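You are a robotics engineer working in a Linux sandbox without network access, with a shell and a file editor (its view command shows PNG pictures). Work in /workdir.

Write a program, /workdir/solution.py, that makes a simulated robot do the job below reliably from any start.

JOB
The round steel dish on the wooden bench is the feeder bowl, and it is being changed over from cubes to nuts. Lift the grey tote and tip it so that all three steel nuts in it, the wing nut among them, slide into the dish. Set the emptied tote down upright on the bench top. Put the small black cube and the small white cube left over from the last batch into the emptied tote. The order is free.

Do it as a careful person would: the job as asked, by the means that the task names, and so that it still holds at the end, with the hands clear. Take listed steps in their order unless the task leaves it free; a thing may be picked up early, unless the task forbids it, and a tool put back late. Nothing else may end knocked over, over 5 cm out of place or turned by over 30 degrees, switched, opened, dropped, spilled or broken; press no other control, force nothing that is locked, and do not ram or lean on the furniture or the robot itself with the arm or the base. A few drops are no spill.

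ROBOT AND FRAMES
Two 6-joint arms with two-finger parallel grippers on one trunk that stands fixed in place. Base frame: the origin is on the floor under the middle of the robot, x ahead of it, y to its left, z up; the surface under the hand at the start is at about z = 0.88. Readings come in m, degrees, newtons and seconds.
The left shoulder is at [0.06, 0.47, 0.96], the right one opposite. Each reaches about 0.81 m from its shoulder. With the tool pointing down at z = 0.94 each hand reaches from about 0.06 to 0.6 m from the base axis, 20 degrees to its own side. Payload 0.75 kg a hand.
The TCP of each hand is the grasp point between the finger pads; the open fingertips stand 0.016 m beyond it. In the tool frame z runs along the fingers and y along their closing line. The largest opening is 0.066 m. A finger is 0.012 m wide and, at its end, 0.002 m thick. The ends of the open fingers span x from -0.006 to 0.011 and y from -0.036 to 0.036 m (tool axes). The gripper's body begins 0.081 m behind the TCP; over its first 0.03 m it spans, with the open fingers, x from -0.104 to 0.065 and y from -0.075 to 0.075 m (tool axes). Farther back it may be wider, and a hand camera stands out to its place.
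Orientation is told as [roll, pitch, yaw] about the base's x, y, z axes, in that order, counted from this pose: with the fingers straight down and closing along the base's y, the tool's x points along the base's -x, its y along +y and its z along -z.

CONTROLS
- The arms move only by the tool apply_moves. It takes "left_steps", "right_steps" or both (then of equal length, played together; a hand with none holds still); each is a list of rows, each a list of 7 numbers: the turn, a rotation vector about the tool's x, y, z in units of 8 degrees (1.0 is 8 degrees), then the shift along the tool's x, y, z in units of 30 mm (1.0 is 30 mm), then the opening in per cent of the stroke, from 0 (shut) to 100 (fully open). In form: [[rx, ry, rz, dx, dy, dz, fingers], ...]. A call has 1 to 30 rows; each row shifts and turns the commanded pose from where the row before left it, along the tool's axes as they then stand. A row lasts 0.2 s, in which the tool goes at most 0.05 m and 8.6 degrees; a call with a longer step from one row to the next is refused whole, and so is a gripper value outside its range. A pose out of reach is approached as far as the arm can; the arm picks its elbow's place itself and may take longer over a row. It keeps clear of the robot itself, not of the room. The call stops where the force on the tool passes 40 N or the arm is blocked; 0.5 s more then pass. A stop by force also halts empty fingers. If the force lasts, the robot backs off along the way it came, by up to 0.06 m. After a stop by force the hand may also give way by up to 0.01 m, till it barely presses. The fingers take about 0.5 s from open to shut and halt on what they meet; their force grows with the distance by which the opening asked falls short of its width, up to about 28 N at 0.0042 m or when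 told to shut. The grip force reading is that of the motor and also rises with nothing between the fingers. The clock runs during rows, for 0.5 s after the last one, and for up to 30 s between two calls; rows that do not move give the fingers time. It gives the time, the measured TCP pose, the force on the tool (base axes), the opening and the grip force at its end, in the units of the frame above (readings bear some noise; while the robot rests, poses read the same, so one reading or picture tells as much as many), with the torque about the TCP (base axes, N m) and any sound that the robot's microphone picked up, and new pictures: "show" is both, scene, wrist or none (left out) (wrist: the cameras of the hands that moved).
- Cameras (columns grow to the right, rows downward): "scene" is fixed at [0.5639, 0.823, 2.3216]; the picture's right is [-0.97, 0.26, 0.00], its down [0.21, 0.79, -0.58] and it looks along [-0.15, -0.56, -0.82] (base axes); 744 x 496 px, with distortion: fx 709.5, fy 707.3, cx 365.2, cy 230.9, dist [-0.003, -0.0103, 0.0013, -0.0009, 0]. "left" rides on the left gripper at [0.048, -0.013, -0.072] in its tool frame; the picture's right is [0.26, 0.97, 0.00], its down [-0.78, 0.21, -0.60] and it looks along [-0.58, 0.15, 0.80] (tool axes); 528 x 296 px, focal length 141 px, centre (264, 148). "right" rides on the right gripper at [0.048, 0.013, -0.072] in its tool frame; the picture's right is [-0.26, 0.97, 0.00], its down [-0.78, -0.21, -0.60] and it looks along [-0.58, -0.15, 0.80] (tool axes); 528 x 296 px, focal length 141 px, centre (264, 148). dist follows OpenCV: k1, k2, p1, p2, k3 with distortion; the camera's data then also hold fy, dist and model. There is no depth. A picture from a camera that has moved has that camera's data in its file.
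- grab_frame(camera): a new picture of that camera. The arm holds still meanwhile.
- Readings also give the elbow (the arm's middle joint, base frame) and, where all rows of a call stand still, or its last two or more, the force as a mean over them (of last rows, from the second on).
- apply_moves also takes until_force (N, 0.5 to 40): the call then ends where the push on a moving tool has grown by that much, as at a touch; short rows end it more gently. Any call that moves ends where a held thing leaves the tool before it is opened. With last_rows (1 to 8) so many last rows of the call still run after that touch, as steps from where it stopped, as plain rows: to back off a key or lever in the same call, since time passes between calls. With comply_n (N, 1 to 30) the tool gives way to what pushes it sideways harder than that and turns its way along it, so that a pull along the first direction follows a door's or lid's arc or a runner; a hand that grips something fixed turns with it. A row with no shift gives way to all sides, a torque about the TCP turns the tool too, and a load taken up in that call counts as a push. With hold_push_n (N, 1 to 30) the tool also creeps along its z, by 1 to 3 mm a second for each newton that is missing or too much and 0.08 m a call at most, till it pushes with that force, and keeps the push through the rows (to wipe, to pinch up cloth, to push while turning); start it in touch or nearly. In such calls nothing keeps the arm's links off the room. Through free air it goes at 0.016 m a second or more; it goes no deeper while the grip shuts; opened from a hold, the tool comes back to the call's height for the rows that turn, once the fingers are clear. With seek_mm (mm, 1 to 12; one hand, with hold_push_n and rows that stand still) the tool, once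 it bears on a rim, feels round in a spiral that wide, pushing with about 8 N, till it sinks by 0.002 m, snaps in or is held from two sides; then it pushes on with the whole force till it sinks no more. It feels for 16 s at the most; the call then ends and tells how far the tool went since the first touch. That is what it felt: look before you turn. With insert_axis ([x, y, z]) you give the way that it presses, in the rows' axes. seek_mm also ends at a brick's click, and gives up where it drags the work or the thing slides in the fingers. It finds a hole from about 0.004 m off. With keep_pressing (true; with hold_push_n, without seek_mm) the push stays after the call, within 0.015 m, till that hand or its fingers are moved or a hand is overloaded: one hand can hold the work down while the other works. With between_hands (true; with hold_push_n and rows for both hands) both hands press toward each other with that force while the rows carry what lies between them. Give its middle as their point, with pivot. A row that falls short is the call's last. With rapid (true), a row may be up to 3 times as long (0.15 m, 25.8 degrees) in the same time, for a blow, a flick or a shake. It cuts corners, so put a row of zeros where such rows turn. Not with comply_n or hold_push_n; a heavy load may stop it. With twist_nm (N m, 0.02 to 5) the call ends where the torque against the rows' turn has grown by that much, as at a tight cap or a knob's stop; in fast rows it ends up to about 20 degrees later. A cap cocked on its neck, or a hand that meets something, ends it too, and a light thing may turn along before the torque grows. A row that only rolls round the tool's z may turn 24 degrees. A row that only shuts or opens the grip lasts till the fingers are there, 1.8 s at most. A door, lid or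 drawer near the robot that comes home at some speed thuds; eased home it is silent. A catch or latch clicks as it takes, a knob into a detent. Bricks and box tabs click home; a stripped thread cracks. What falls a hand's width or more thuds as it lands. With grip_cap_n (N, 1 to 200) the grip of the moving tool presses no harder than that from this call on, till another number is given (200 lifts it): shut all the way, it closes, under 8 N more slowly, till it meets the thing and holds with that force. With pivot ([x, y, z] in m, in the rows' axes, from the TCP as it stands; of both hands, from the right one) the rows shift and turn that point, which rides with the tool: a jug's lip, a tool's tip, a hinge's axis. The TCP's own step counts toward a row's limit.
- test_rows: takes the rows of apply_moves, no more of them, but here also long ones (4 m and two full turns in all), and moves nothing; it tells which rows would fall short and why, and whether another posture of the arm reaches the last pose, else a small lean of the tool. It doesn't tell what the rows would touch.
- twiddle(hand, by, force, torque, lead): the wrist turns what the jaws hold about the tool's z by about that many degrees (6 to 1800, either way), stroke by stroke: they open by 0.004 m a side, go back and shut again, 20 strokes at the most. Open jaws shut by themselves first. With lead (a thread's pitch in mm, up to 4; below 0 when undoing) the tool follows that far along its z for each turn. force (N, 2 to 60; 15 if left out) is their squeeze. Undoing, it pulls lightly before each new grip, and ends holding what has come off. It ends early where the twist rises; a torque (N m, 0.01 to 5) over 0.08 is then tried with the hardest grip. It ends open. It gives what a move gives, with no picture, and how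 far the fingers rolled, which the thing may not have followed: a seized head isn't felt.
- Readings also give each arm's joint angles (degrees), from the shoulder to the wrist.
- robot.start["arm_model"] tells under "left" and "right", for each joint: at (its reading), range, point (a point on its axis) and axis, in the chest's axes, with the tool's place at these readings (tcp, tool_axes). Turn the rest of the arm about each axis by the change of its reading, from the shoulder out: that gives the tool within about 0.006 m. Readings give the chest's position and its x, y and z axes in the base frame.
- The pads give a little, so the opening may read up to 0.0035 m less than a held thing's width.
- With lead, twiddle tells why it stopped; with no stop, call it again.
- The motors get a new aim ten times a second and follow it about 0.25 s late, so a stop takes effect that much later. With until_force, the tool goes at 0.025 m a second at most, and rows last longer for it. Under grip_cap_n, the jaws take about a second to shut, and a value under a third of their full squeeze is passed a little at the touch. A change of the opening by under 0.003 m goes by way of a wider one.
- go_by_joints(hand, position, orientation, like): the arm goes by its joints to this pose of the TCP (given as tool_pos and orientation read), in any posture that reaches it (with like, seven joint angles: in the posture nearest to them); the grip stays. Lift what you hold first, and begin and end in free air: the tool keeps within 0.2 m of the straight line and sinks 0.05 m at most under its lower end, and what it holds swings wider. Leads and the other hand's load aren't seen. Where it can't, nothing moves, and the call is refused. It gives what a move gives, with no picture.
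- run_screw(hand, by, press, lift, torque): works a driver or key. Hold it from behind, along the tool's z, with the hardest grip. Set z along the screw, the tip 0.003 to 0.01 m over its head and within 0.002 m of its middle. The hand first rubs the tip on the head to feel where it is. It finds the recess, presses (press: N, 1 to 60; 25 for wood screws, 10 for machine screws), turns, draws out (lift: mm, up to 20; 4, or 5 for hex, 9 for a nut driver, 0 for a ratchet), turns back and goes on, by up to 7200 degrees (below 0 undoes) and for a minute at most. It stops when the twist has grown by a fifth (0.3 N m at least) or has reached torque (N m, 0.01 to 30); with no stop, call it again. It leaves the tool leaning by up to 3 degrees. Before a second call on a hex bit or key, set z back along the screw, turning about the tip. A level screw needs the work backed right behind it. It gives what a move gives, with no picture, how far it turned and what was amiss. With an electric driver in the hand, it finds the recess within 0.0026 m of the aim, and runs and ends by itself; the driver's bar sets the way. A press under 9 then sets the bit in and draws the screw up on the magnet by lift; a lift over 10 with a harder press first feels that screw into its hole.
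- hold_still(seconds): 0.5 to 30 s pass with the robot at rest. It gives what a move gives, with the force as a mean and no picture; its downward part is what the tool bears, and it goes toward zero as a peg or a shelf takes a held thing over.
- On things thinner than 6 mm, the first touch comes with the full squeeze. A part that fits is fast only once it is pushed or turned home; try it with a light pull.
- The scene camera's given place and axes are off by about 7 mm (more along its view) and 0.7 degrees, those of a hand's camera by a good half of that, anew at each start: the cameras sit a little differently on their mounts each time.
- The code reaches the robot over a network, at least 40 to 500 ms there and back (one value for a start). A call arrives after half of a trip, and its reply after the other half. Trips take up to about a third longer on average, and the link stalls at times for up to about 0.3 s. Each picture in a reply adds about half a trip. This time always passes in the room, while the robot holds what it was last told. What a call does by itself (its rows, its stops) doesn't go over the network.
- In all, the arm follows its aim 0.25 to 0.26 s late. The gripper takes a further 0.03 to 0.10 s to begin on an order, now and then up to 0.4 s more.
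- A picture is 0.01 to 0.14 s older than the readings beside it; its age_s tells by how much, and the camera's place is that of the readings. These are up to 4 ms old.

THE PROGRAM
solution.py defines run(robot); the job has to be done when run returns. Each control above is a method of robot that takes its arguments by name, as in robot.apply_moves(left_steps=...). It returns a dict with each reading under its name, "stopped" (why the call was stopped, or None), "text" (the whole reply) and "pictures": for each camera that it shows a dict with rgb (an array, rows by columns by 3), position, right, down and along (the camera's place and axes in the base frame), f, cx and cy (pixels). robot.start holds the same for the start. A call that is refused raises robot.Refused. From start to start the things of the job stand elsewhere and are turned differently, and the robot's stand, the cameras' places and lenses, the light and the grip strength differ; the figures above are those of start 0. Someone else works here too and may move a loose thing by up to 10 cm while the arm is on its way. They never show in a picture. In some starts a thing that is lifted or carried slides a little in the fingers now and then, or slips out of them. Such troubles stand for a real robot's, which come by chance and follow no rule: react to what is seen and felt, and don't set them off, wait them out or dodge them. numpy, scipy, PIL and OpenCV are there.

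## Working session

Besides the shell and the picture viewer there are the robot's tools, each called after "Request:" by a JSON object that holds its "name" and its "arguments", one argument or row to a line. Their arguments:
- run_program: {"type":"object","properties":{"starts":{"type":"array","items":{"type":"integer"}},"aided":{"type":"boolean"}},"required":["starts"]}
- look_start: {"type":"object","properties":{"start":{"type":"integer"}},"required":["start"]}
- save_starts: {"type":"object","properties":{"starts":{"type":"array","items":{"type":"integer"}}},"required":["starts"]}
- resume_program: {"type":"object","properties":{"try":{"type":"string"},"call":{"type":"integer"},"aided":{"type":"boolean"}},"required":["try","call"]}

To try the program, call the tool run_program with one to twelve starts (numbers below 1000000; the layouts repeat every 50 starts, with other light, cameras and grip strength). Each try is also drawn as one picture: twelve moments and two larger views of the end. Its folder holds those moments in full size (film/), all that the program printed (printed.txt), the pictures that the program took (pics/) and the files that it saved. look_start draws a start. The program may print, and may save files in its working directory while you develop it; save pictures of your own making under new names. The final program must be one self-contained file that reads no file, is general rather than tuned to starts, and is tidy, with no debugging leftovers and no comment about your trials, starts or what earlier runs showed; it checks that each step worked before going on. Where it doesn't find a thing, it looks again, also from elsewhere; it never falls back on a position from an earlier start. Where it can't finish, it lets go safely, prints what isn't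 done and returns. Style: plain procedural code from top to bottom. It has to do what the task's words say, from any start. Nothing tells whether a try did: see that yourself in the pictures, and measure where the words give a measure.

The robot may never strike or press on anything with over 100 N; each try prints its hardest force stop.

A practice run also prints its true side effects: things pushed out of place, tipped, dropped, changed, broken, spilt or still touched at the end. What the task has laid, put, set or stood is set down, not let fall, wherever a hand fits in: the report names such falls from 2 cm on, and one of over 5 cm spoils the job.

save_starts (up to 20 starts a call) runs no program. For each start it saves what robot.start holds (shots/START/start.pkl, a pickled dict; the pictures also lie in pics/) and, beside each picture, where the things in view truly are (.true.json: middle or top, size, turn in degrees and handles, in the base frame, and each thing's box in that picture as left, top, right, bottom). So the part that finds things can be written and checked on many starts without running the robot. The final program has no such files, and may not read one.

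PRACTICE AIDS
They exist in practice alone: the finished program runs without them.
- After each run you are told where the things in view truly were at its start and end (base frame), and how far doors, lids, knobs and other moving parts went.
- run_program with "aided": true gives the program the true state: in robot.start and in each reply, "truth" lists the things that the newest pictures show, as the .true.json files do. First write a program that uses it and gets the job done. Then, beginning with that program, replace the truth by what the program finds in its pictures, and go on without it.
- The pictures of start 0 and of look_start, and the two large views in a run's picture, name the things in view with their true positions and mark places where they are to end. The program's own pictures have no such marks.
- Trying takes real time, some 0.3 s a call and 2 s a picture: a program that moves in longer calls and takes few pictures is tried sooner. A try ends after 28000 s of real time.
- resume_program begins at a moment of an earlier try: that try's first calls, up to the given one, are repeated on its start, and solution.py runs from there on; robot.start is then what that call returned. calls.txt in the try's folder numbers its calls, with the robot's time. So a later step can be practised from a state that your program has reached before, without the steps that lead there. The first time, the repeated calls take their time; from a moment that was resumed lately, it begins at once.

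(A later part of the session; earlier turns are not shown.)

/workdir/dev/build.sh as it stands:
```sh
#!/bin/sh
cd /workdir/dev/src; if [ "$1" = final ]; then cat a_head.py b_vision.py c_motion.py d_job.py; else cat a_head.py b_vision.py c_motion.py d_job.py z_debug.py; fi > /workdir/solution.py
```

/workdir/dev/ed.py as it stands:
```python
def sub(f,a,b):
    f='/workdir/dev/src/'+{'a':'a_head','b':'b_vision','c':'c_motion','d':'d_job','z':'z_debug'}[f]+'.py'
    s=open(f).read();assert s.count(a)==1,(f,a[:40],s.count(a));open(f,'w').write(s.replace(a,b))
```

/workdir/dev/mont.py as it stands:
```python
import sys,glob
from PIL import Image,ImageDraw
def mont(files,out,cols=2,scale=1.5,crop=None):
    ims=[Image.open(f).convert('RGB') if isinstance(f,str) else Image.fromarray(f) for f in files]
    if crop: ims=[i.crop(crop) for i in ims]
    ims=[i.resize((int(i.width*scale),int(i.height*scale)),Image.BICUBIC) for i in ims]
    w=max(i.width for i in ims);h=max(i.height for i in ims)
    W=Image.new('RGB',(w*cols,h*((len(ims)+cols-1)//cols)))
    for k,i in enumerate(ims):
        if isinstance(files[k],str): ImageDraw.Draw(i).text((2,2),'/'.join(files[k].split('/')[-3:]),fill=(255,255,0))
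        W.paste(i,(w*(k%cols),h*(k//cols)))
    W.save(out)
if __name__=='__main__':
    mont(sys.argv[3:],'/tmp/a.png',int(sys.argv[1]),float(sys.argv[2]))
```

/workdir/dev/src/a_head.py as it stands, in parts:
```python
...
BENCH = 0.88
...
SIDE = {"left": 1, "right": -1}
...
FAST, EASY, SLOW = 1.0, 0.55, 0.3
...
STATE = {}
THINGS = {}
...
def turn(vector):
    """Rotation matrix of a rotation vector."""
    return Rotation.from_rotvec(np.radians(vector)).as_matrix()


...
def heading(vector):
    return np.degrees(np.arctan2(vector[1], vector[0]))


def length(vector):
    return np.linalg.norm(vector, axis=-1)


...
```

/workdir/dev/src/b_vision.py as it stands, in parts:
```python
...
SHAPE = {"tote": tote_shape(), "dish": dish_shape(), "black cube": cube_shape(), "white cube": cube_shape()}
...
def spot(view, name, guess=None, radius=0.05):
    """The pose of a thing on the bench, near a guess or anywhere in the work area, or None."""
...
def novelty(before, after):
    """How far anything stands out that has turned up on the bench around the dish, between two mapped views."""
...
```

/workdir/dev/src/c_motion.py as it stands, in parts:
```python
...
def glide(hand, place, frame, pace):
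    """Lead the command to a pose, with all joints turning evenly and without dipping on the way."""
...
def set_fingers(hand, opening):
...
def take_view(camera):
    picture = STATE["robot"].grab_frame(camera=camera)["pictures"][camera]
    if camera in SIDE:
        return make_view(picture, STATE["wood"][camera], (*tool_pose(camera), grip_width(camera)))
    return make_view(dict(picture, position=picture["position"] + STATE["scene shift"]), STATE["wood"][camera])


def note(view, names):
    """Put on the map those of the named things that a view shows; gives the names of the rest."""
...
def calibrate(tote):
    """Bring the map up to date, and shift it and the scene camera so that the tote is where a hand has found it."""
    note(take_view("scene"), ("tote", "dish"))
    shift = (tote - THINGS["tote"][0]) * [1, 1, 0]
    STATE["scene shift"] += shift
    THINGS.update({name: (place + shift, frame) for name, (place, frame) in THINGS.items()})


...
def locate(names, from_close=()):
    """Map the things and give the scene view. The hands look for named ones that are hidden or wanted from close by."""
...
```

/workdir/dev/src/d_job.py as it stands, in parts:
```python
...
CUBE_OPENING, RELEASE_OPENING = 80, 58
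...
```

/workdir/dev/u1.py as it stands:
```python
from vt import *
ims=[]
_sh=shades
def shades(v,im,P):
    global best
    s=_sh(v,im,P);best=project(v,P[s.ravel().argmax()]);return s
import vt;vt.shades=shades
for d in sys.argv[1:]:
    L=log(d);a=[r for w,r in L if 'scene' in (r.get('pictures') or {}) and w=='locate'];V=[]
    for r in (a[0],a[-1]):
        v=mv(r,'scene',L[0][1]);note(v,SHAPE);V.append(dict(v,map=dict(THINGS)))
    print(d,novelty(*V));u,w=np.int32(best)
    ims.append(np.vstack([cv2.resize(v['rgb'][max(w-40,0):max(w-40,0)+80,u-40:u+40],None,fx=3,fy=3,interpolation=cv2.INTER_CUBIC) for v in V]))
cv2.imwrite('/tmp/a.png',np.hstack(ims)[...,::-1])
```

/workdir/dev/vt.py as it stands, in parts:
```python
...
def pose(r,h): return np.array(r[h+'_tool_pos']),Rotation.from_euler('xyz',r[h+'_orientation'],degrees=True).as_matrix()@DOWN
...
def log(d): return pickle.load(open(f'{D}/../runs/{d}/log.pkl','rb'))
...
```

View /tmp/a.png

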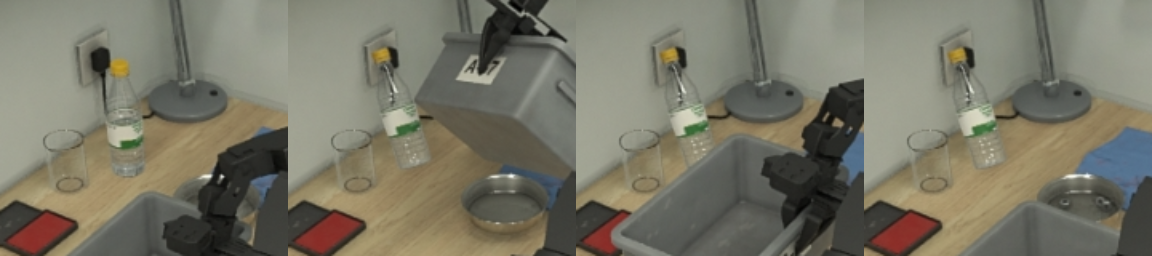

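```bash
cd /workdir/dev; cp -r src src_bak_024; python3 - <<'E'
import sys;sys.path.insert(0,'.')
from ed import sub
sub('a','WORK_AREA = np.array([0.2, -0.5]), np.array([0.72, 0.46])\n','WORK_AREA = np.array([0.2, -0.5]), np.array([0.72, 0.46])\nWORK_RADIUS = 0.745\n')
sub('b','''        if merit > least:
            return place, frame''','''        if merit > least and length(place[:2]) < WORK_RADIUS:
            return place, frame''')
sub('c','''def calibrate(tote):
    """Bring the map up to date, and shift it and the scene camera so that the tote is where a hand has found it."""
    note(take_view("scene"), ("tote", "dish"))
    shift = (tote - THINGS["tote"][0]) * [1, 1, 0]
    STATE["scene shift"] += shift
    THINGS.update({name: (place + shift, frame) for name, (place, frame) in THINGS.items()})
''','''def calibrate(tote):
    """Map the tote where a hand has found it, and shift the scene camera and the rest of the map to agree."""
    found = np.r_[tote[:2], BENCH], THINGS["tote"][1]
    seen = spot(take_view("scene"), "tote", found) or spot(STATE["last scene"], "tote", found) or found
    shift = (tote - seen[0]) * [1, 1, 0]
    STATE["scene shift"] += shift
    THINGS.update({name: (place + shift, frame) for name, (place, frame) in THINGS.items()})
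    THINGS["tote"] = found[0], turn(heading(seen[1][:, 0]) * Z)
''')
sub('c','''    """Map the things and give the scene view. The hands look for named ones that are hidden or wanted from close by."""''','''    """Map the things with the scene camera. The hands look for named ones that are hidden or wanted from close by."""''')
sub('c','''    return dict(scene, map=dict(THINGS))
''','''    STATE["last scene"] = dict(scene, map=dict(THINGS))
    STATE.setdefault("first scene", STATE["last scene"])
''')
sub('d','''    scene = locate(["tote", "dish"] if attempt else list(SHAPE))
    STATE.setdefault("first scene", scene)
''','''    locate(["tote", "dish"] if attempt else list(SHAPE))
''')
sub('d','''    STATE["spilt"] = novelty(STATE["first scene"], locate([])) > 0.15''','''    locate([])
    STATE["spilt"] = novelty(STATE["first scene"], STATE["last scene"]) > 0.15''')
sub('d','''    dish = THINGS["dish"][0]
    direction =''','''    note(take_view("scene"), ["dish"])
    dish = THINGS["dish"][0]
    direction =''')
E
./build.sh; python3 u1.py 024_start1146 024_start1142; python3 u7.py 019 022 023 024
```

```text
024_start1146 0.21695903
024_start1142 0.48568577
45 [(0.508, 0.311, '024_start1142'), (0.206, 0.027, '024_start1146'), (0.107, 0.094, '023_start1121'), (0.103, 0.101, '023_start1129'), (0.09, 0.11, '019_start416'), (0.074, 0.062, '022_start1109'), (0.07, 0.013, '024_start1135'), (0.066, 0.105, '019_start401'), (0.063, 0.087, '022_start1119'), (0.054, 0.163, '024_start1143'), (0.045, 0.099, '024_start1140'), (0.043, 0.102, '019_start445'), (0.034, 0.058, '022_start1102'), (0.033, 0.124, '023_start1126'), (0.033, 0.059, '024_start1144'), (0.032, 0.115, '024_start1138'), (0.031, 0.101, '024_start1141'), (0.029, 0.057, '019_start404')]
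```

View /tmp/a.png

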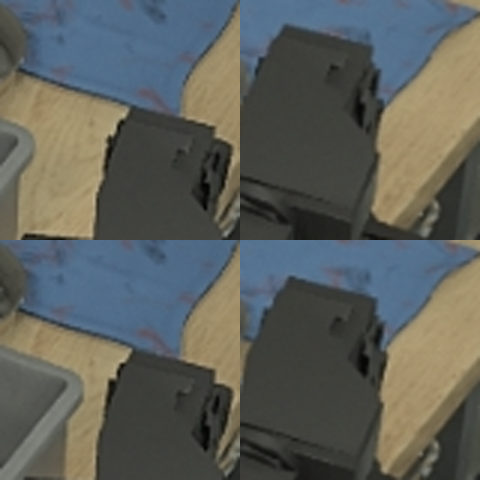

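```bash
cd /workdir/dev; python3 - <<'E'
import sys;sys.path.insert(0,'.')
from ed import sub
sub('b','''    for view in (before, after):
        for name, pose''','''    for view in (before, after):
        arms = cv2.erode(np.uint8(view["light"] < -0.6), np.ones((13, 13)))
        change[cv2.dilate(arms, np.ones((33, 33))) > 0] = 0
        for name, pose''')
E
./build.sh; python3 u7.py 015 016 019 022 023 024; grep -n "stopped\|lowered\|wrist" ../runs/024_start1135/out.txt | head -30; grep -B6 -A3 "stopped" ../runs/024_start1135/out.txt ../runs/019_start407/out.txt | cut -c1-230
```

```text
52 [(0.485, 0.476, '015_start144'), (0.178, 0.311, '024_start1142'), (0.103, 0.101, '023_start1129'), (0.09, 0.11, '019_start416'), (0.074, 0.062, '022_start1109'), (0.066, 0.105, '019_start401'), (0.062, 0.087, '022_start1119'), (0.054, 0.163, '024_start1143'), (0.045, 0.099, '024_start1140'), (0.044, 0.105, '015_start145'), (0.034, 0.102, '019_start445'), (0.034, 0.058, '022_start1102'), (0.033, 0.124, '023_start1126'), (0.033, 0.096, '015_start7'), (0.033, 0.059, '024_start1144'), (0.032, 0.115, '024_start1138'), (0.031, 0.101, '024_start1141'), (0.02, 0.057, '019_start404'), (0.013, 0.094, '023_start1121')]
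9:    search tote wrist [0.25 0.23 0.22] [ 0.699 -0.385  0.885] [ 6  2 -3]
10:    search black cube wrist [0.77 0.52 0.41] [ 0.307 -0.187  0.863] [0 0 7]
13:    search tote wrist [0.64 0.64 0.64] [0.472 0.059 0.874] [ 0 -1  0]
15:    search tote wrist [0.63 0.63 0.62] [0.472 0.06  0.873] [ 1 -1  0]
71:    lowered right [0 2 2]
75:    search dish wrist [0.8  0.8  0.79] [ 0.61  -0.258  0.879] [-2  1 -8]
78:    search tote wrist [0.61 0.61 0.61] [0.395 0.036 0.875] [ 0 -1  0]
91:    search tote wrist [0.33 0.26 0.25] [0.413 0.028 0.866] [-6 -2 -6]
92:    search black cube wrist [0.77 0.4  0.39] [ 0.306 -0.187  0.865] [ 2 -1  9]
98:    search black cube wrist [0.71 0.36 0.34] [ 0.299 -0.181  0.87 ] [1 0 9]
100:    search black cube wrist [0.68 0.68 0.5 ] [ 0.299 -0.183  0.873] [ 0  0 10]
102:!! 178.0 stow_cube/stow_cube stopped in row 1 (right hand): the force on the tool passed its limit at 40 N (the readings are from after the stop); the commanded pose is now the me
106:    search tote wrist [0.71 0.71 0.71] [0.395 0.037 0.875] [0 0 0]
109:    lowered right [0 1 0]
112:    search tote wrist [0.62 0.61 0.61] [0.392 0.033 0.875] [0 0 0]
113:    search black cube wrist [0.72 0.69 0.69] [0.393 0.076 0.874] [ 1 -1  0]
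124:    search white cube wrist [0.81] [0.458 0.274 0.88 ] [ 0 -2 33]
126:    search white cube wrist [0.82 0.81] [0.457 0.266 0.878] [ 0 -4 33]
131:    search tote wrist [0.66 0.66 0.65] [0.401 0.017 0.882] [ 0 -4  1]
134:    lowered left [ 3 -7  0]
137:    search tote wrist [0.72 0.72 0.72] [0.399 0.024 0.883] [ 0 -4  0]
138:    search white cube wrist [0.71 0.24 0.2 ] [ 0.405 -0.04   0.873] [-2  0 -4]
../runs/024_start1135/out.txt-172.2 stow_cube/stow_cube/close_in r [ 0.301 -0.247  1.078] err [-2  0  8] lead [ 2  0 -4] F 6 w 0.0532 q [ 25 -14 106  29  79 -77]
../runs/024_start1135/out.txt-173.2 stow_cube/stow_cube/close_in r [ 0.306 -0.245  1.02 ] err [1 1 1] lead [ 0 -1 -5] F 5 w 0.0532 q [ 25 -11 115  31  69 -83]
../runs/024_start1135/out.txt-    search black cube wrist [0.71 0.36 0.34] [ 0.299 -0.181  0.87 ] [1 0 9]
../runs/024_start1135/out.txt-175.8 stow_cube/stow_cube/close_in r [ 0.303 -0.208  0.932] err [0 0 0] lead [-1  0 -7] F 6 w 0.0532 q [ 31  -2 124  38  51 -92]
../runs/024_start1135/out.txt-    search black cube wrist [0.68 0.68 0.5 ] [ 0.299 -0.183  0.873] [ 0  0 10]
../runs/024_start1135/out.txt-177.1 stow_cube/stow_cube/close_in r [ 0.299 -0.186  0.898] err [ 0 -1  0] lead [-2  0 -7] F 13 w 0.0526 q [ 35   3 124  40  44 -92]
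../runs/024_start1135/out.txt:!! 178.0 stow_cube/stow_cube stopped in row 1 (right hand): the force on the tool passed its limit at 40 N (the readings are from after the stop); the commanded pose is now the me
../runs/024_start1135/out.txt-180.6 stow_cube/stow_cube r [ 0.294 -0.186  0.931] err [ -4  -1 -17] lead [1 1 9] F 8 w 0.0241 q [ 36   0 120  35  52 -84]
../runs/024_start1135/out.txt-    put (array([-0.   ,  0.039,  0.03 ]), array([ 0.   ,  0.574, -0.819]))
../runs/024_start1135/out.txt-183.6 stow_cube/stow_cube/close_in r [ 0.389 -0.047  1.064] err [-1 -4  4] lead [1 4 0] F 21 w 0.0241 q [ 48  25  56  11  82 -34]
--
../runs/019_start407/out.txt-139.5 stow_cube/stow_cube/close_in r [ 0.287 -0.343  1.073] err [1 0 2] lead [-1  0  0] F 15 w 0.0529 q [ 13 -21 111  20  88 -83]
../runs/019_start407/out.txt-140.5 stow_cube/stow_cube/close_in r [ 0.286 -0.343  1.028] err [0 0 1] lead [-1  0  0] F 13 w 0.0529 q [ 14 -21 120  20  79 -86]
../runs/019_start407/out.txt-    search black cube wrist [0.76 0.34 0.34] [ 0.278 -0.287  0.873] [0 0 1]
../runs/019_start407/out.txt-143.2 stow_cube/stow_cube/close_in r [ 0.281 -0.305  0.94 ] err [0 0 0] lead [-1  0 -6] F 8 w 0.0529 q [ 22 -15 132  23  57 -80]
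../runs/019_start407/out.txt-    search black cube wrist [0.78] [ 0.279 -0.293  0.875] [0 1 1]
../runs/019_start407/out.txt-144.5 stow_cube/stow_cube/close_in r [ 0.28  -0.294  0.901] err [0 0 1] lead [-1  0 -7] F 14 w 0.0528 q [ 25  -9 136  26  48 -82]
../runs/019_start407/out.txt:!! 145.4 stow_cube/stow_cube stopped in row 1 (right hand): the force on the tool passed its limit at 40 N (the readings are from after the stop); the commanded pose is now the me
../runs/019_start407/out.txt-148.0 stow_cube/stow_cube r [ 0.274 -0.295  0.933] err [ -3  -2 -17] lead [2 2 9] F 11 w 0.0239 q [ 25 -13 132  22  58 -76]
../runs/019_start407/out.txt-    put (array([-0.   ,  0.039,  0.029]), array([ 0.   ,  0.574, -0.819]))
../runs/019_start407/out.txt-152.0 stow_cube/stow_cube/close_in r [ 0.404 -0.084  1.064] err [ 0 -3  4] lead [0 3 0] F 27 w 0.0239 q [ 45  25  53   8  89 -36]
```

Request:
{"name": "run_program", "arguments": {
  "starts": [1142,1121]
}}

```text
start 1142: the program ran to its end; ended at 238 s after 181 calls; force stops 0; side effects: none; picture: runs/025_start1142/film.png
truly, at the start (base frame, m): grey tote middle [0.42, 0.05, 0.94], turned -90.0 degrees; steel parts dish middle [0.475, -0.226, 0.901], turned -138.0 degrees; nut middle [0.42, 0.05, 0.888], turned -90.0 degrees; wing nut middle [0.45, 0.025, 0.894], turned -90.0 degrees; nut middle [0.42, 0.0, 0.888], turned -90.0 degrees; side bench top top [0.538, -0.07, 0.88], turned -90.0 degrees; cube middle [0.24, -0.157, 0.892], turned -129.0 degrees; cube middle [0.522, 0.232, 0.892], turned 173.0 degrees; pen middle [0.318, 0.794, 0.961], turned -93.0 degrees; spray bottle trigger middle [0.682, 0.402, 1.105], turned to -0.0 degrees (shut 0.0, open 20.0); pen middle [0.318, 0.836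, 0.961], turned -88.0 degrees; cube middle [0.226, 0.796, 0.897], turned -89.0 degrees
truly, at the end (base frame, m): grey tote middle [0.371, 0.059, 0.94], turned -93.0 degrees; steel parts dish middle [0.475, -0.226, 0.901], turned -138.0 degrees; nut middle [0.48, -0.239, 0.898], turned -79.0 degrees; wing nut middle [0.443, -0.224, 0.899], turned 67.0 degrees; nut middle [0.476, -0.196, 0.898], turned 147.0 degrees; cube middle [0.368, 0.101, 0.896], turned 175.0 degrees; cube middle [0.366, 0.028, 0.896], turned 176.0 degrees; microfibre cloth middle [0.433, -0.413, 0.883], its own corners [[0.286, -0.28, 0.883], [0.297, -0.54, 0.883], [0.563, -0.536, 0.883], [0.552, -0.277, 0.886]], 100% lying open
truly, parts that move: spray bottle trigger turns from 0 (shut) to 20 (open) degrees: -0 at the start, -0 to -0 on the way, -0 at the end; right side bench drawer slides from 0 (shut) to 385 (open) mm: 0 at the start, 0 to 0 on the way, 0 at the end; second socket switch turns from -7 (shut) to 7 (open) degrees: 7 at the start, 7 to 7 on the way, 7 at the end; socket switch turns from -7 (shut) to 7 (open) degrees: -7 at the start, -7 to -7 on the way, -7 at the end
Done: tote emptied and set down
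Done: nuts seen in the dish and none beside it
Done: black cube put into the tote
Done: white cube put into the tote
Done: hands clear

start 1121: the program ran to its end; ended at 226 s after 166 calls; force stops 0; side effects: none; picture: runs/025_start1121/film.png
truly, at the start (base frame, m): grey tote middle [0.42, 0.0, 0.94], turned -90.0 degrees; steel parts dish middle [0.466, -0.324, 0.904], turned 4.0 degrees; nut middle [0.42, 0.0, 0.888], turned -90.0 degrees; wing nut middle [0.45, -0.025, 0.894], turned -90.0 degrees; nut middle [0.42, -0.05, 0.888], turned -90.0 degrees; side bench top top [0.538, -0.12, 0.88], turned -90.0 degrees; cube middle [0.241, -0.291, 0.892], turned 53.0 degrees; cube middle [0.423, 0.198, 0.892], turned -123.0 degrees; pen middle [0.318, 0.744, 0.961], turned -93.0 degrees; pen middle [0.318, 0.786, 0.961], turned -88.0 degrees; cube middle [0.226, 0.746, 0.897], turned -89.0 degrees; spray bottle trigger middle [0.682, 0.352, 1.105], turned to -0.0 degrees (shut 0.0, open 20.0); worn pen middle [0.318, 0.828, 0.961], turned -96.0 degrees; cube middle [0.226, 0.788, 0.897], turned -91.0 degrees; cube pallet middle [0.205, 0.788, 0.886], turned -90.0 degrees; pen rack middle [0.318, 0.828, 0.914], turned -90.0 degrees
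truly, at the end (base frame, m): grey tote middle [0.39, 0.001, 0.94], turned -90.0 degrees; steel parts dish middle [0.466, -0.324, 0.904], turned 4.0 degrees; nut middle [0.475, -0.299, 0.903], turned -10.0 degrees; wing nut middle [0.426, -0.311, 0.901], turned 118.0 degrees; nut middle [0.491, -0.314, 0.904], turned -39.0 degrees; cube middle [0.387, 0.051, 0.896], turned -177.0 degrees; cube middle [0.394, -0.035, 0.896], turned -87.0 degrees
truly, parts that move: spray bottle trigger turns from 0 (shut) to 20 (open) degrees: -0 at the start, -0 to -0 on the way, -0 at the end; right side bench drawer slides from 0 (shut) to 385 (open) mm: 0 at the start, 0 to 0 on the way, 0 at the end; socket switch turns from -7 (shut) to 7 (open) degrees: -7 at the start, -7 to -7 on the way, -7 at the end; second socket switch turns from -7 (shut) to 7 (open) degrees: 7 at the start, 7 to 7 on the way, 7 at the end
Done: tote emptied and set down
Done: nuts seen in the dish and none beside it
Done: black cube put into the tote
Done: white cube put into the tote
Done: hands clear
```

```bash
cd /workdir/dev; grep -n "search dish\|shift\|SETBACK\|search tote scene\|novelty" ../runs/025_*/out.txt | cut -c9-120 | head -50; cat > u9.py <<'E'
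from vt import *
R=[]
for p in sorted(sum((glob.glob('../runs/'+a+'*') for a in sys.argv[1:]),[])):
    d=p[8:];L=log(d)
    for (w0,a),(w,b) in zip(L,L[1:]):
        for h in SIDE:
            if 'stow' in w and a[h+'_grip_width']>.045 and b[h+'_grip_width']<.04 and 'close_in' in w0:
                f=pose(a,h)[1]
                R.append((round(b[h+'_ft_force'][2]),round(a[h+'_ft_force'][2]),int(length(b[h+'_ft_force'])),d[9:],h[0],a[h+'_tool_pos'][2],round(b[h+'_tool_pos'][2]-a[h+'_tool_pos'][2],4),int(np.degrees(np.arccos(-f[2,2]))),b[h+'_grip_width'],bool(b['stopped'])))
R.sort()
print(len(R));[print(r) for r in R[::-1][:25]];print([r[0] for r in R])
E
python3 u9.py 019 021 022 023 024 025
```

```text
025_start1121/out.txt:4:    search tote scene [0.56 0.56 0.23] [0.425 0.014 0.871] [0 0 0]
025_start1121/out.txt:5:    search dish scene [0.76 0.76 0.38] [ 0.47  -0.305  0.881] [-2  0 -4]
025_start1121/out.txt:13:    search tote scene [0.47 0.47 0.47] [0.423 0.017 0.873] [0 0 2]
025_start1121/out.txt:14:    shift [-0.005 -0.009  0.   ]
025_start1121/out.txt:21:    search dish scene [0.39 0.23 0.19] [ 0.465 -0.31   0.879] [0 1 3]
025_start1121/out.txt:56:    search dish scene [0.33 0.24 0.22] [ 0.466 -0.309  0.88 ] [0 0 4]
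025_start1121/out.txt:69:    search dish wrist [0.83 0.83 0.82] [ 0.471 -0.32   0.885] [-1  0  0]
025_start1121/out.txt:75:    search tote scene [0.46 0.27 0.18] [0.39  0.007 0.872] [0 0 1]
025_start1121/out.txt:76:    search dish scene [0.79 0.79 0.38] [ 0.465 -0.312  0.883] [-2  0  2]
025_start1121/out.txt:79:    novelty 0.011689186
025_start1121/out.txt:80:    search tote scene [0.46 0.28 0.27] [0.389 0.008 0.874] [0 0 1]
025_start1121/out.txt:81:    search dish scene [0.8  0.78 0.37] [ 0.464 -0.312  0.882] [-2  0 -4]
025_start1121/out.txt:105:    search tote scene [0.47 0.28 0.28] [0.388 0.007 0.872] [0 1 0]
025_start1121/out.txt:106:    search dish scene [0.8  0.79 0.38] [ 0.465 -0.312  0.882] [-2  0  0]
025_start1142/out.txt:4:    search tote scene [0.4  0.27 0.25] [0.409 0.059 0.872] [ 0  0 -2]
025_start1142/out.txt:5:    search dish scene [0.45 0.44 0.42] [ 0.679 -0.439  0.889] [-1 -1  0]
025_start1142/out.txt:10:    search dish wrist [0.79 0.79 0.41] [ 0.46  -0.227  0.874] [ 0  1 -2]
025_start1142/out.txt:18:    search tote scene [0.4 0.4 0.4] [0.409 0.053 0.87 ] [ 0  1 -2]
025_start1142/out.txt:19:    shift [ 0.011 -0.02   0.   ]
025_start1142/out.txt:28:    search dish scene [0.63 0.22 0.2 ] [ 0.469 -0.217  0.877] [ 2  1 -5]
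025_start1142/out.txt:63:    search dish scene [0.8  0.23 0.2 ] [ 0.474 -0.224  0.873] [1 0 0]
025_start1142/out.txt:76:    search dish wrist [0.84 0.83 0.25] [ 0.464 -0.232  0.877] [0 2 3]
025_start1142/out.txt:82:    search tote scene [0.33 0.25 0.22] [0.366 0.051 0.878] [ 0  1 -3]
025_start1142/out.txt:83:    search dish scene [0.51 0.44 0.42] [ 0.471 -0.217  0.877] [1 0 0]
025_start1142/out.txt:86:    novelty 0.011995126
025_start1142/out.txt:87:    search tote scene [0.33 0.26 0.22] [0.366 0.051 0.879] [ 0  1 -3]
025_start1142/out.txt:88:    search dish scene [0.53 0.44 0.43] [ 0.473 -0.221  0.875] [ 1  0 -1]
025_start1142/out.txt:120:    search tote scene [0.33 0.25 0.22] [0.365 0.052 0.88 ] [ 0  1 -3]
025_start1142/out.txt:121:    search dish scene [0.5  0.45 0.43] [ 0.472 -0.218  0.877] [1 0 0]
112
(12, 6, 13, '404', 'r', 0.9038, -0.0016, 11, 0.0238, False)
(11, 6, 11, '1110', 'r', 0.9068, -0.0015, 11, 0.0241, False)
(10, 8, 11, '1129', 'r', 0.8978, -0.0012, 17, 0.024, False)
(10, 7, 10, '1121', 'r', 0.8998, -0.0004, 10, 0.024, False)
(10, 5, 10, '1015', 'r', 0.8992, -0.0003, 17, 0.0239, False)
(9, 13, 9, '1143', 'r', 0.898, -0.0004, 21, 0.024, False)
(9, 7, 9, '1121', 'r', 0.9015, -0.0016, 9, 0.0245, False)
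(9, 6, 10, '1132', 'r', 0.8957, -0.0021, 15, 0.024, False)
(9, 6, 10, '1105', 'r', 0.9111, -0.0008, 22, 0.024, False)
(9, 6, 9, '401', 'r', 0.9075, -0.0005, 29, 0.0234, False)
(9, 6, 9, '1141', 'r', 0.9057, -0.0009, 8, 0.0243, False)
(8, 7, 9, '1106', 'r', 0.953, -0.0019, 21, 0.0077, False)
(8, 6, 9, '1106', 'r', 0.9518, -0.0011, 22, 0.0073, False)
(8, 6, 8, '1138', 'r', 0.9007, -0.0013, 38, 0.024, False)
(8, 6, 8, '1133', 'r', 0.9094, -0.0015, 19, 0.0238, False)
(8, 6, 8, '1127', 'r', 0.9036, -0.0008, 1, 0.0237, False)
(8, 6, 8, '1114', 'r', 0.9043, -0.0014, 19, 0.0239, False)
(8, 6, 8, '1106', 'r', 0.9609, -0.001, 22, 0.0102, False)
(8, 6, 8, '1106', 'r', 0.9529, -0.0006, 21, 0.0078, False)
(7, 8, 7, '1133', 'l', 0.8938, -0.0004, 40, 0.0243, False)
(7, 8, 7, '1126', 'l', 0.9592, -0.0004, 24, 0.0083, False)
(7, 8, 6, '1106', 'r', 0.9005, -0.0018, 17, 0.0237, False)
(7, 7, 6, '428', 'r', 0.8985, -0.0002, 29, 0.0238, False)
(7, 6, 9, '445', 'l', 0.9105, -0.0009, 34, 0.0243, False)
(7, 6, 8, '416', 'r', 0.9034, -0.0009, 28, 0.0246, False)
[-5, -1, 0, 0, 0, 1, 1, 1, 1, 1, 1, 1, 2, 2, 2, 2, 2, 2, 2, 2, 2, 2, 2, 2, 2, 2, 2, 3, 3, 3, 3, 3, 3, 3, 3, 3, 3, 4, 4, 4, 4, 4, 4, 4, 4, 4, 4, 4, 4, 4, 5, 5, 5, 5, 5, 5, 5, 5, 5, 5, 5, 5, 5, 5, 5, 6, 6, 6, 6, 6, 6, 6, 6, 6, 6, 6, 6, 6, 6, 7, 7, 7, 7, 7, 7, 7, 7, 7, 7, 7, 7, 7, 7, 8, 8, 8, 8, 8, 8, 8, 8, 9, 9, 9, 9, 9, 9, 10, 10, 10, 11, 12]
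```

```bash
cd /workdir/dev; sed -i 's/^R.sort()/R.sort(key=lambda r:r[1])/; s/\[:25\]/[:10]/' u9.py; python3 u9.py 015 016 017 018 019 021 022 023 024 025; python3 - <<'E'
from vt import *
ims=[]
for d in ('024_start1135','019_start407'):
    L=log(d)
    for i,(w,r) in enumerate(L):
        if r.get('stopped'):
            for w,q in L[i-3:i+3]: print(d,w,q['t'],q['right_tool_pos'],q['right_ft_force'],q['right_grip_width'],q['right_grasp_force'])
E
```

```text
151
(-5, 14, 5, '407', 'r', 0.9006, -0.0001, 20, 0.0258, True)
(9, 13, 9, '1143', 'r', 0.898, -0.0004, 21, 0.024, False)
(12, 12, 19, '344', 'r', 0.9208, 0.0, 19, 0.0239, False)
(1, 11, 2, '1135', 'r', 0.8982, 0.0002, 30, 0.0241, True)
(6, 11, 10, '336', 'r', 0.8948, -0.0003, 27, 0.0244, False)
(10, 10, 12, '146', 'l', 0.9047, -0.0003, 35, 0.0236, False)
(7, 8, 7, '1133', 'l', 0.8938, -0.0004, 40, 0.0243, False)
(10, 8, 11, '1129', 'r', 0.8978, -0.0012, 17, 0.024, False)
(7, 8, 7, '1126', 'l', 0.9592, -0.0004, 24, 0.0083, False)
(7, 8, 6, '1106', 'r', 0.9005, -0.0018, 17, 0.0237, False)
[-1, 0, 0, 1, 4, 0, 2, 0, 1, 0, 2, 2, 1, 2, 3, 1, 2, 2, 1, 1, 1, 4, 2, 2, 2, 2, 1, 1, 5, 2, 6, 5, 3, 4, 3, 4, 3, 3, 3, 2, 7, 5, 4, 6, 6, 6, 7, 10, 5, 4, 4, 7, 7, 6, 8, 8, 8, 4, 5, 7, 5, 6, 4, 12, 9, 2, 6, 4, 5, 9, 5, 12, 7, 5, 5, 7, 3, 4, 5, 9, 4, 8, 4, 8, 8, 7, 4, 11, 2, 8, 5, 6, 1, 3, 5, 5, 2, 5, 8, 6, 2, 7, 9, 8, 7, 5, 8, 7, 3, 6, 9, 2, 8, 5, 3, 6, 6, 4, 6, 7, 4, 6, 6, 6, 8, 5, 6, 6, 6, 10, 5, 6, 5, 3, 5, 4, 4, 6, 9, 6, 6, 7, 7, 10, 7, 10, 6, 1, 12, 9, -5]
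024_start1135 stow_cube/stow_cube/close_in 175.8 [0.3032, -0.2084, 0.9323] [1.8, -1.2, 5.7] 0.0532 0.0
024_start1135 stow_cube/stow_cube/close_in 175.8 [0.3032, -0.2084, 0.9323] [1.8, -1.2, 5.7] 0.0532 0.0
024_start1135 stow_cube/stow_cube/close_in 177.1 [0.2995, -0.1858, 0.8982] [-3.8, -8.0, 10.6] 0.0526 0.1
024_start1135 stow_cube/stow_cube 178.0 [0.2977, -0.1853, 0.8984] [-1.7, -1.5, 1.3] 0.0241 23.3
024_start1135 stow_cube/stow_cube 179.2 [0.2978, -0.1853, 0.8984] [-1.2, -0.6, -0.3] 0.0241 24.1
024_start1135 stow_cube/stow_cube 180.6 [0.2938, -0.1863, 0.9307] [-0.2, -0.4, -8.9] 0.0241 23.8
019_start407 stow_cube/stow_cube/close_in 143.2 [0.2812, -0.3049, 0.9399] [1.5, -0.6, 8.5] 0.0529 0.1
019_start407 stow_cube/stow_cube/close_in 143.2 [0.2812, -0.3049, 0.9399] [1.5, -0.6, 8.5] 0.0529 0.1
019_start407 stow_cube/stow_cube/close_in 144.5 [0.28, -0.2938, 0.9006] [2.5, -2.4, 13.8] 0.0528 1.0
019_start407 stow_cube/stow_cube 145.4 [0.2766, -0.293, 0.9005] [-3.2, -0.5, -4.9] 0.0258 1.9
019_start407 stow_cube/stow_cube 146.6 [0.2768, -0.2928, 0.9007] [-1.4, -0.2, 0.6] 0.0239 30.1
019_start407 stow_cube/stow_cube 148.0 [0.2735, -0.2952, 0.9331] [0.7, -1.3, -11.5] 0.0239 30.1
```

```bash
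cd /workdir/dev; python3 - <<'E'
import sys;sys.path.insert(0,'.')
from ed import sub
sub('d','''CUBE_OPENING, RELEASE_OPENING = 80, 58
''','''CUBE_OPENING, RELEASE_OPENING = 80, 58
TOUCH_FORCE = 9.5
''')
sub('d','''(0.13, 0.045, 0)], 2)
    set_fingers(hand, 0)
''','''(0.13, 0.045, 0)], 2)
    if STATE["reply"][hand + "_ft_force"][2] > TOUCH_FORCE:  # The fingertips bear on the bench.
        place, facing = STATE[hand]["command"]
        glide(hand, place + 0.008 * Z, facing, SLOW)
    set_fingers(hand, 0)
''')
E
./build.sh
```

```text
(no output)
```

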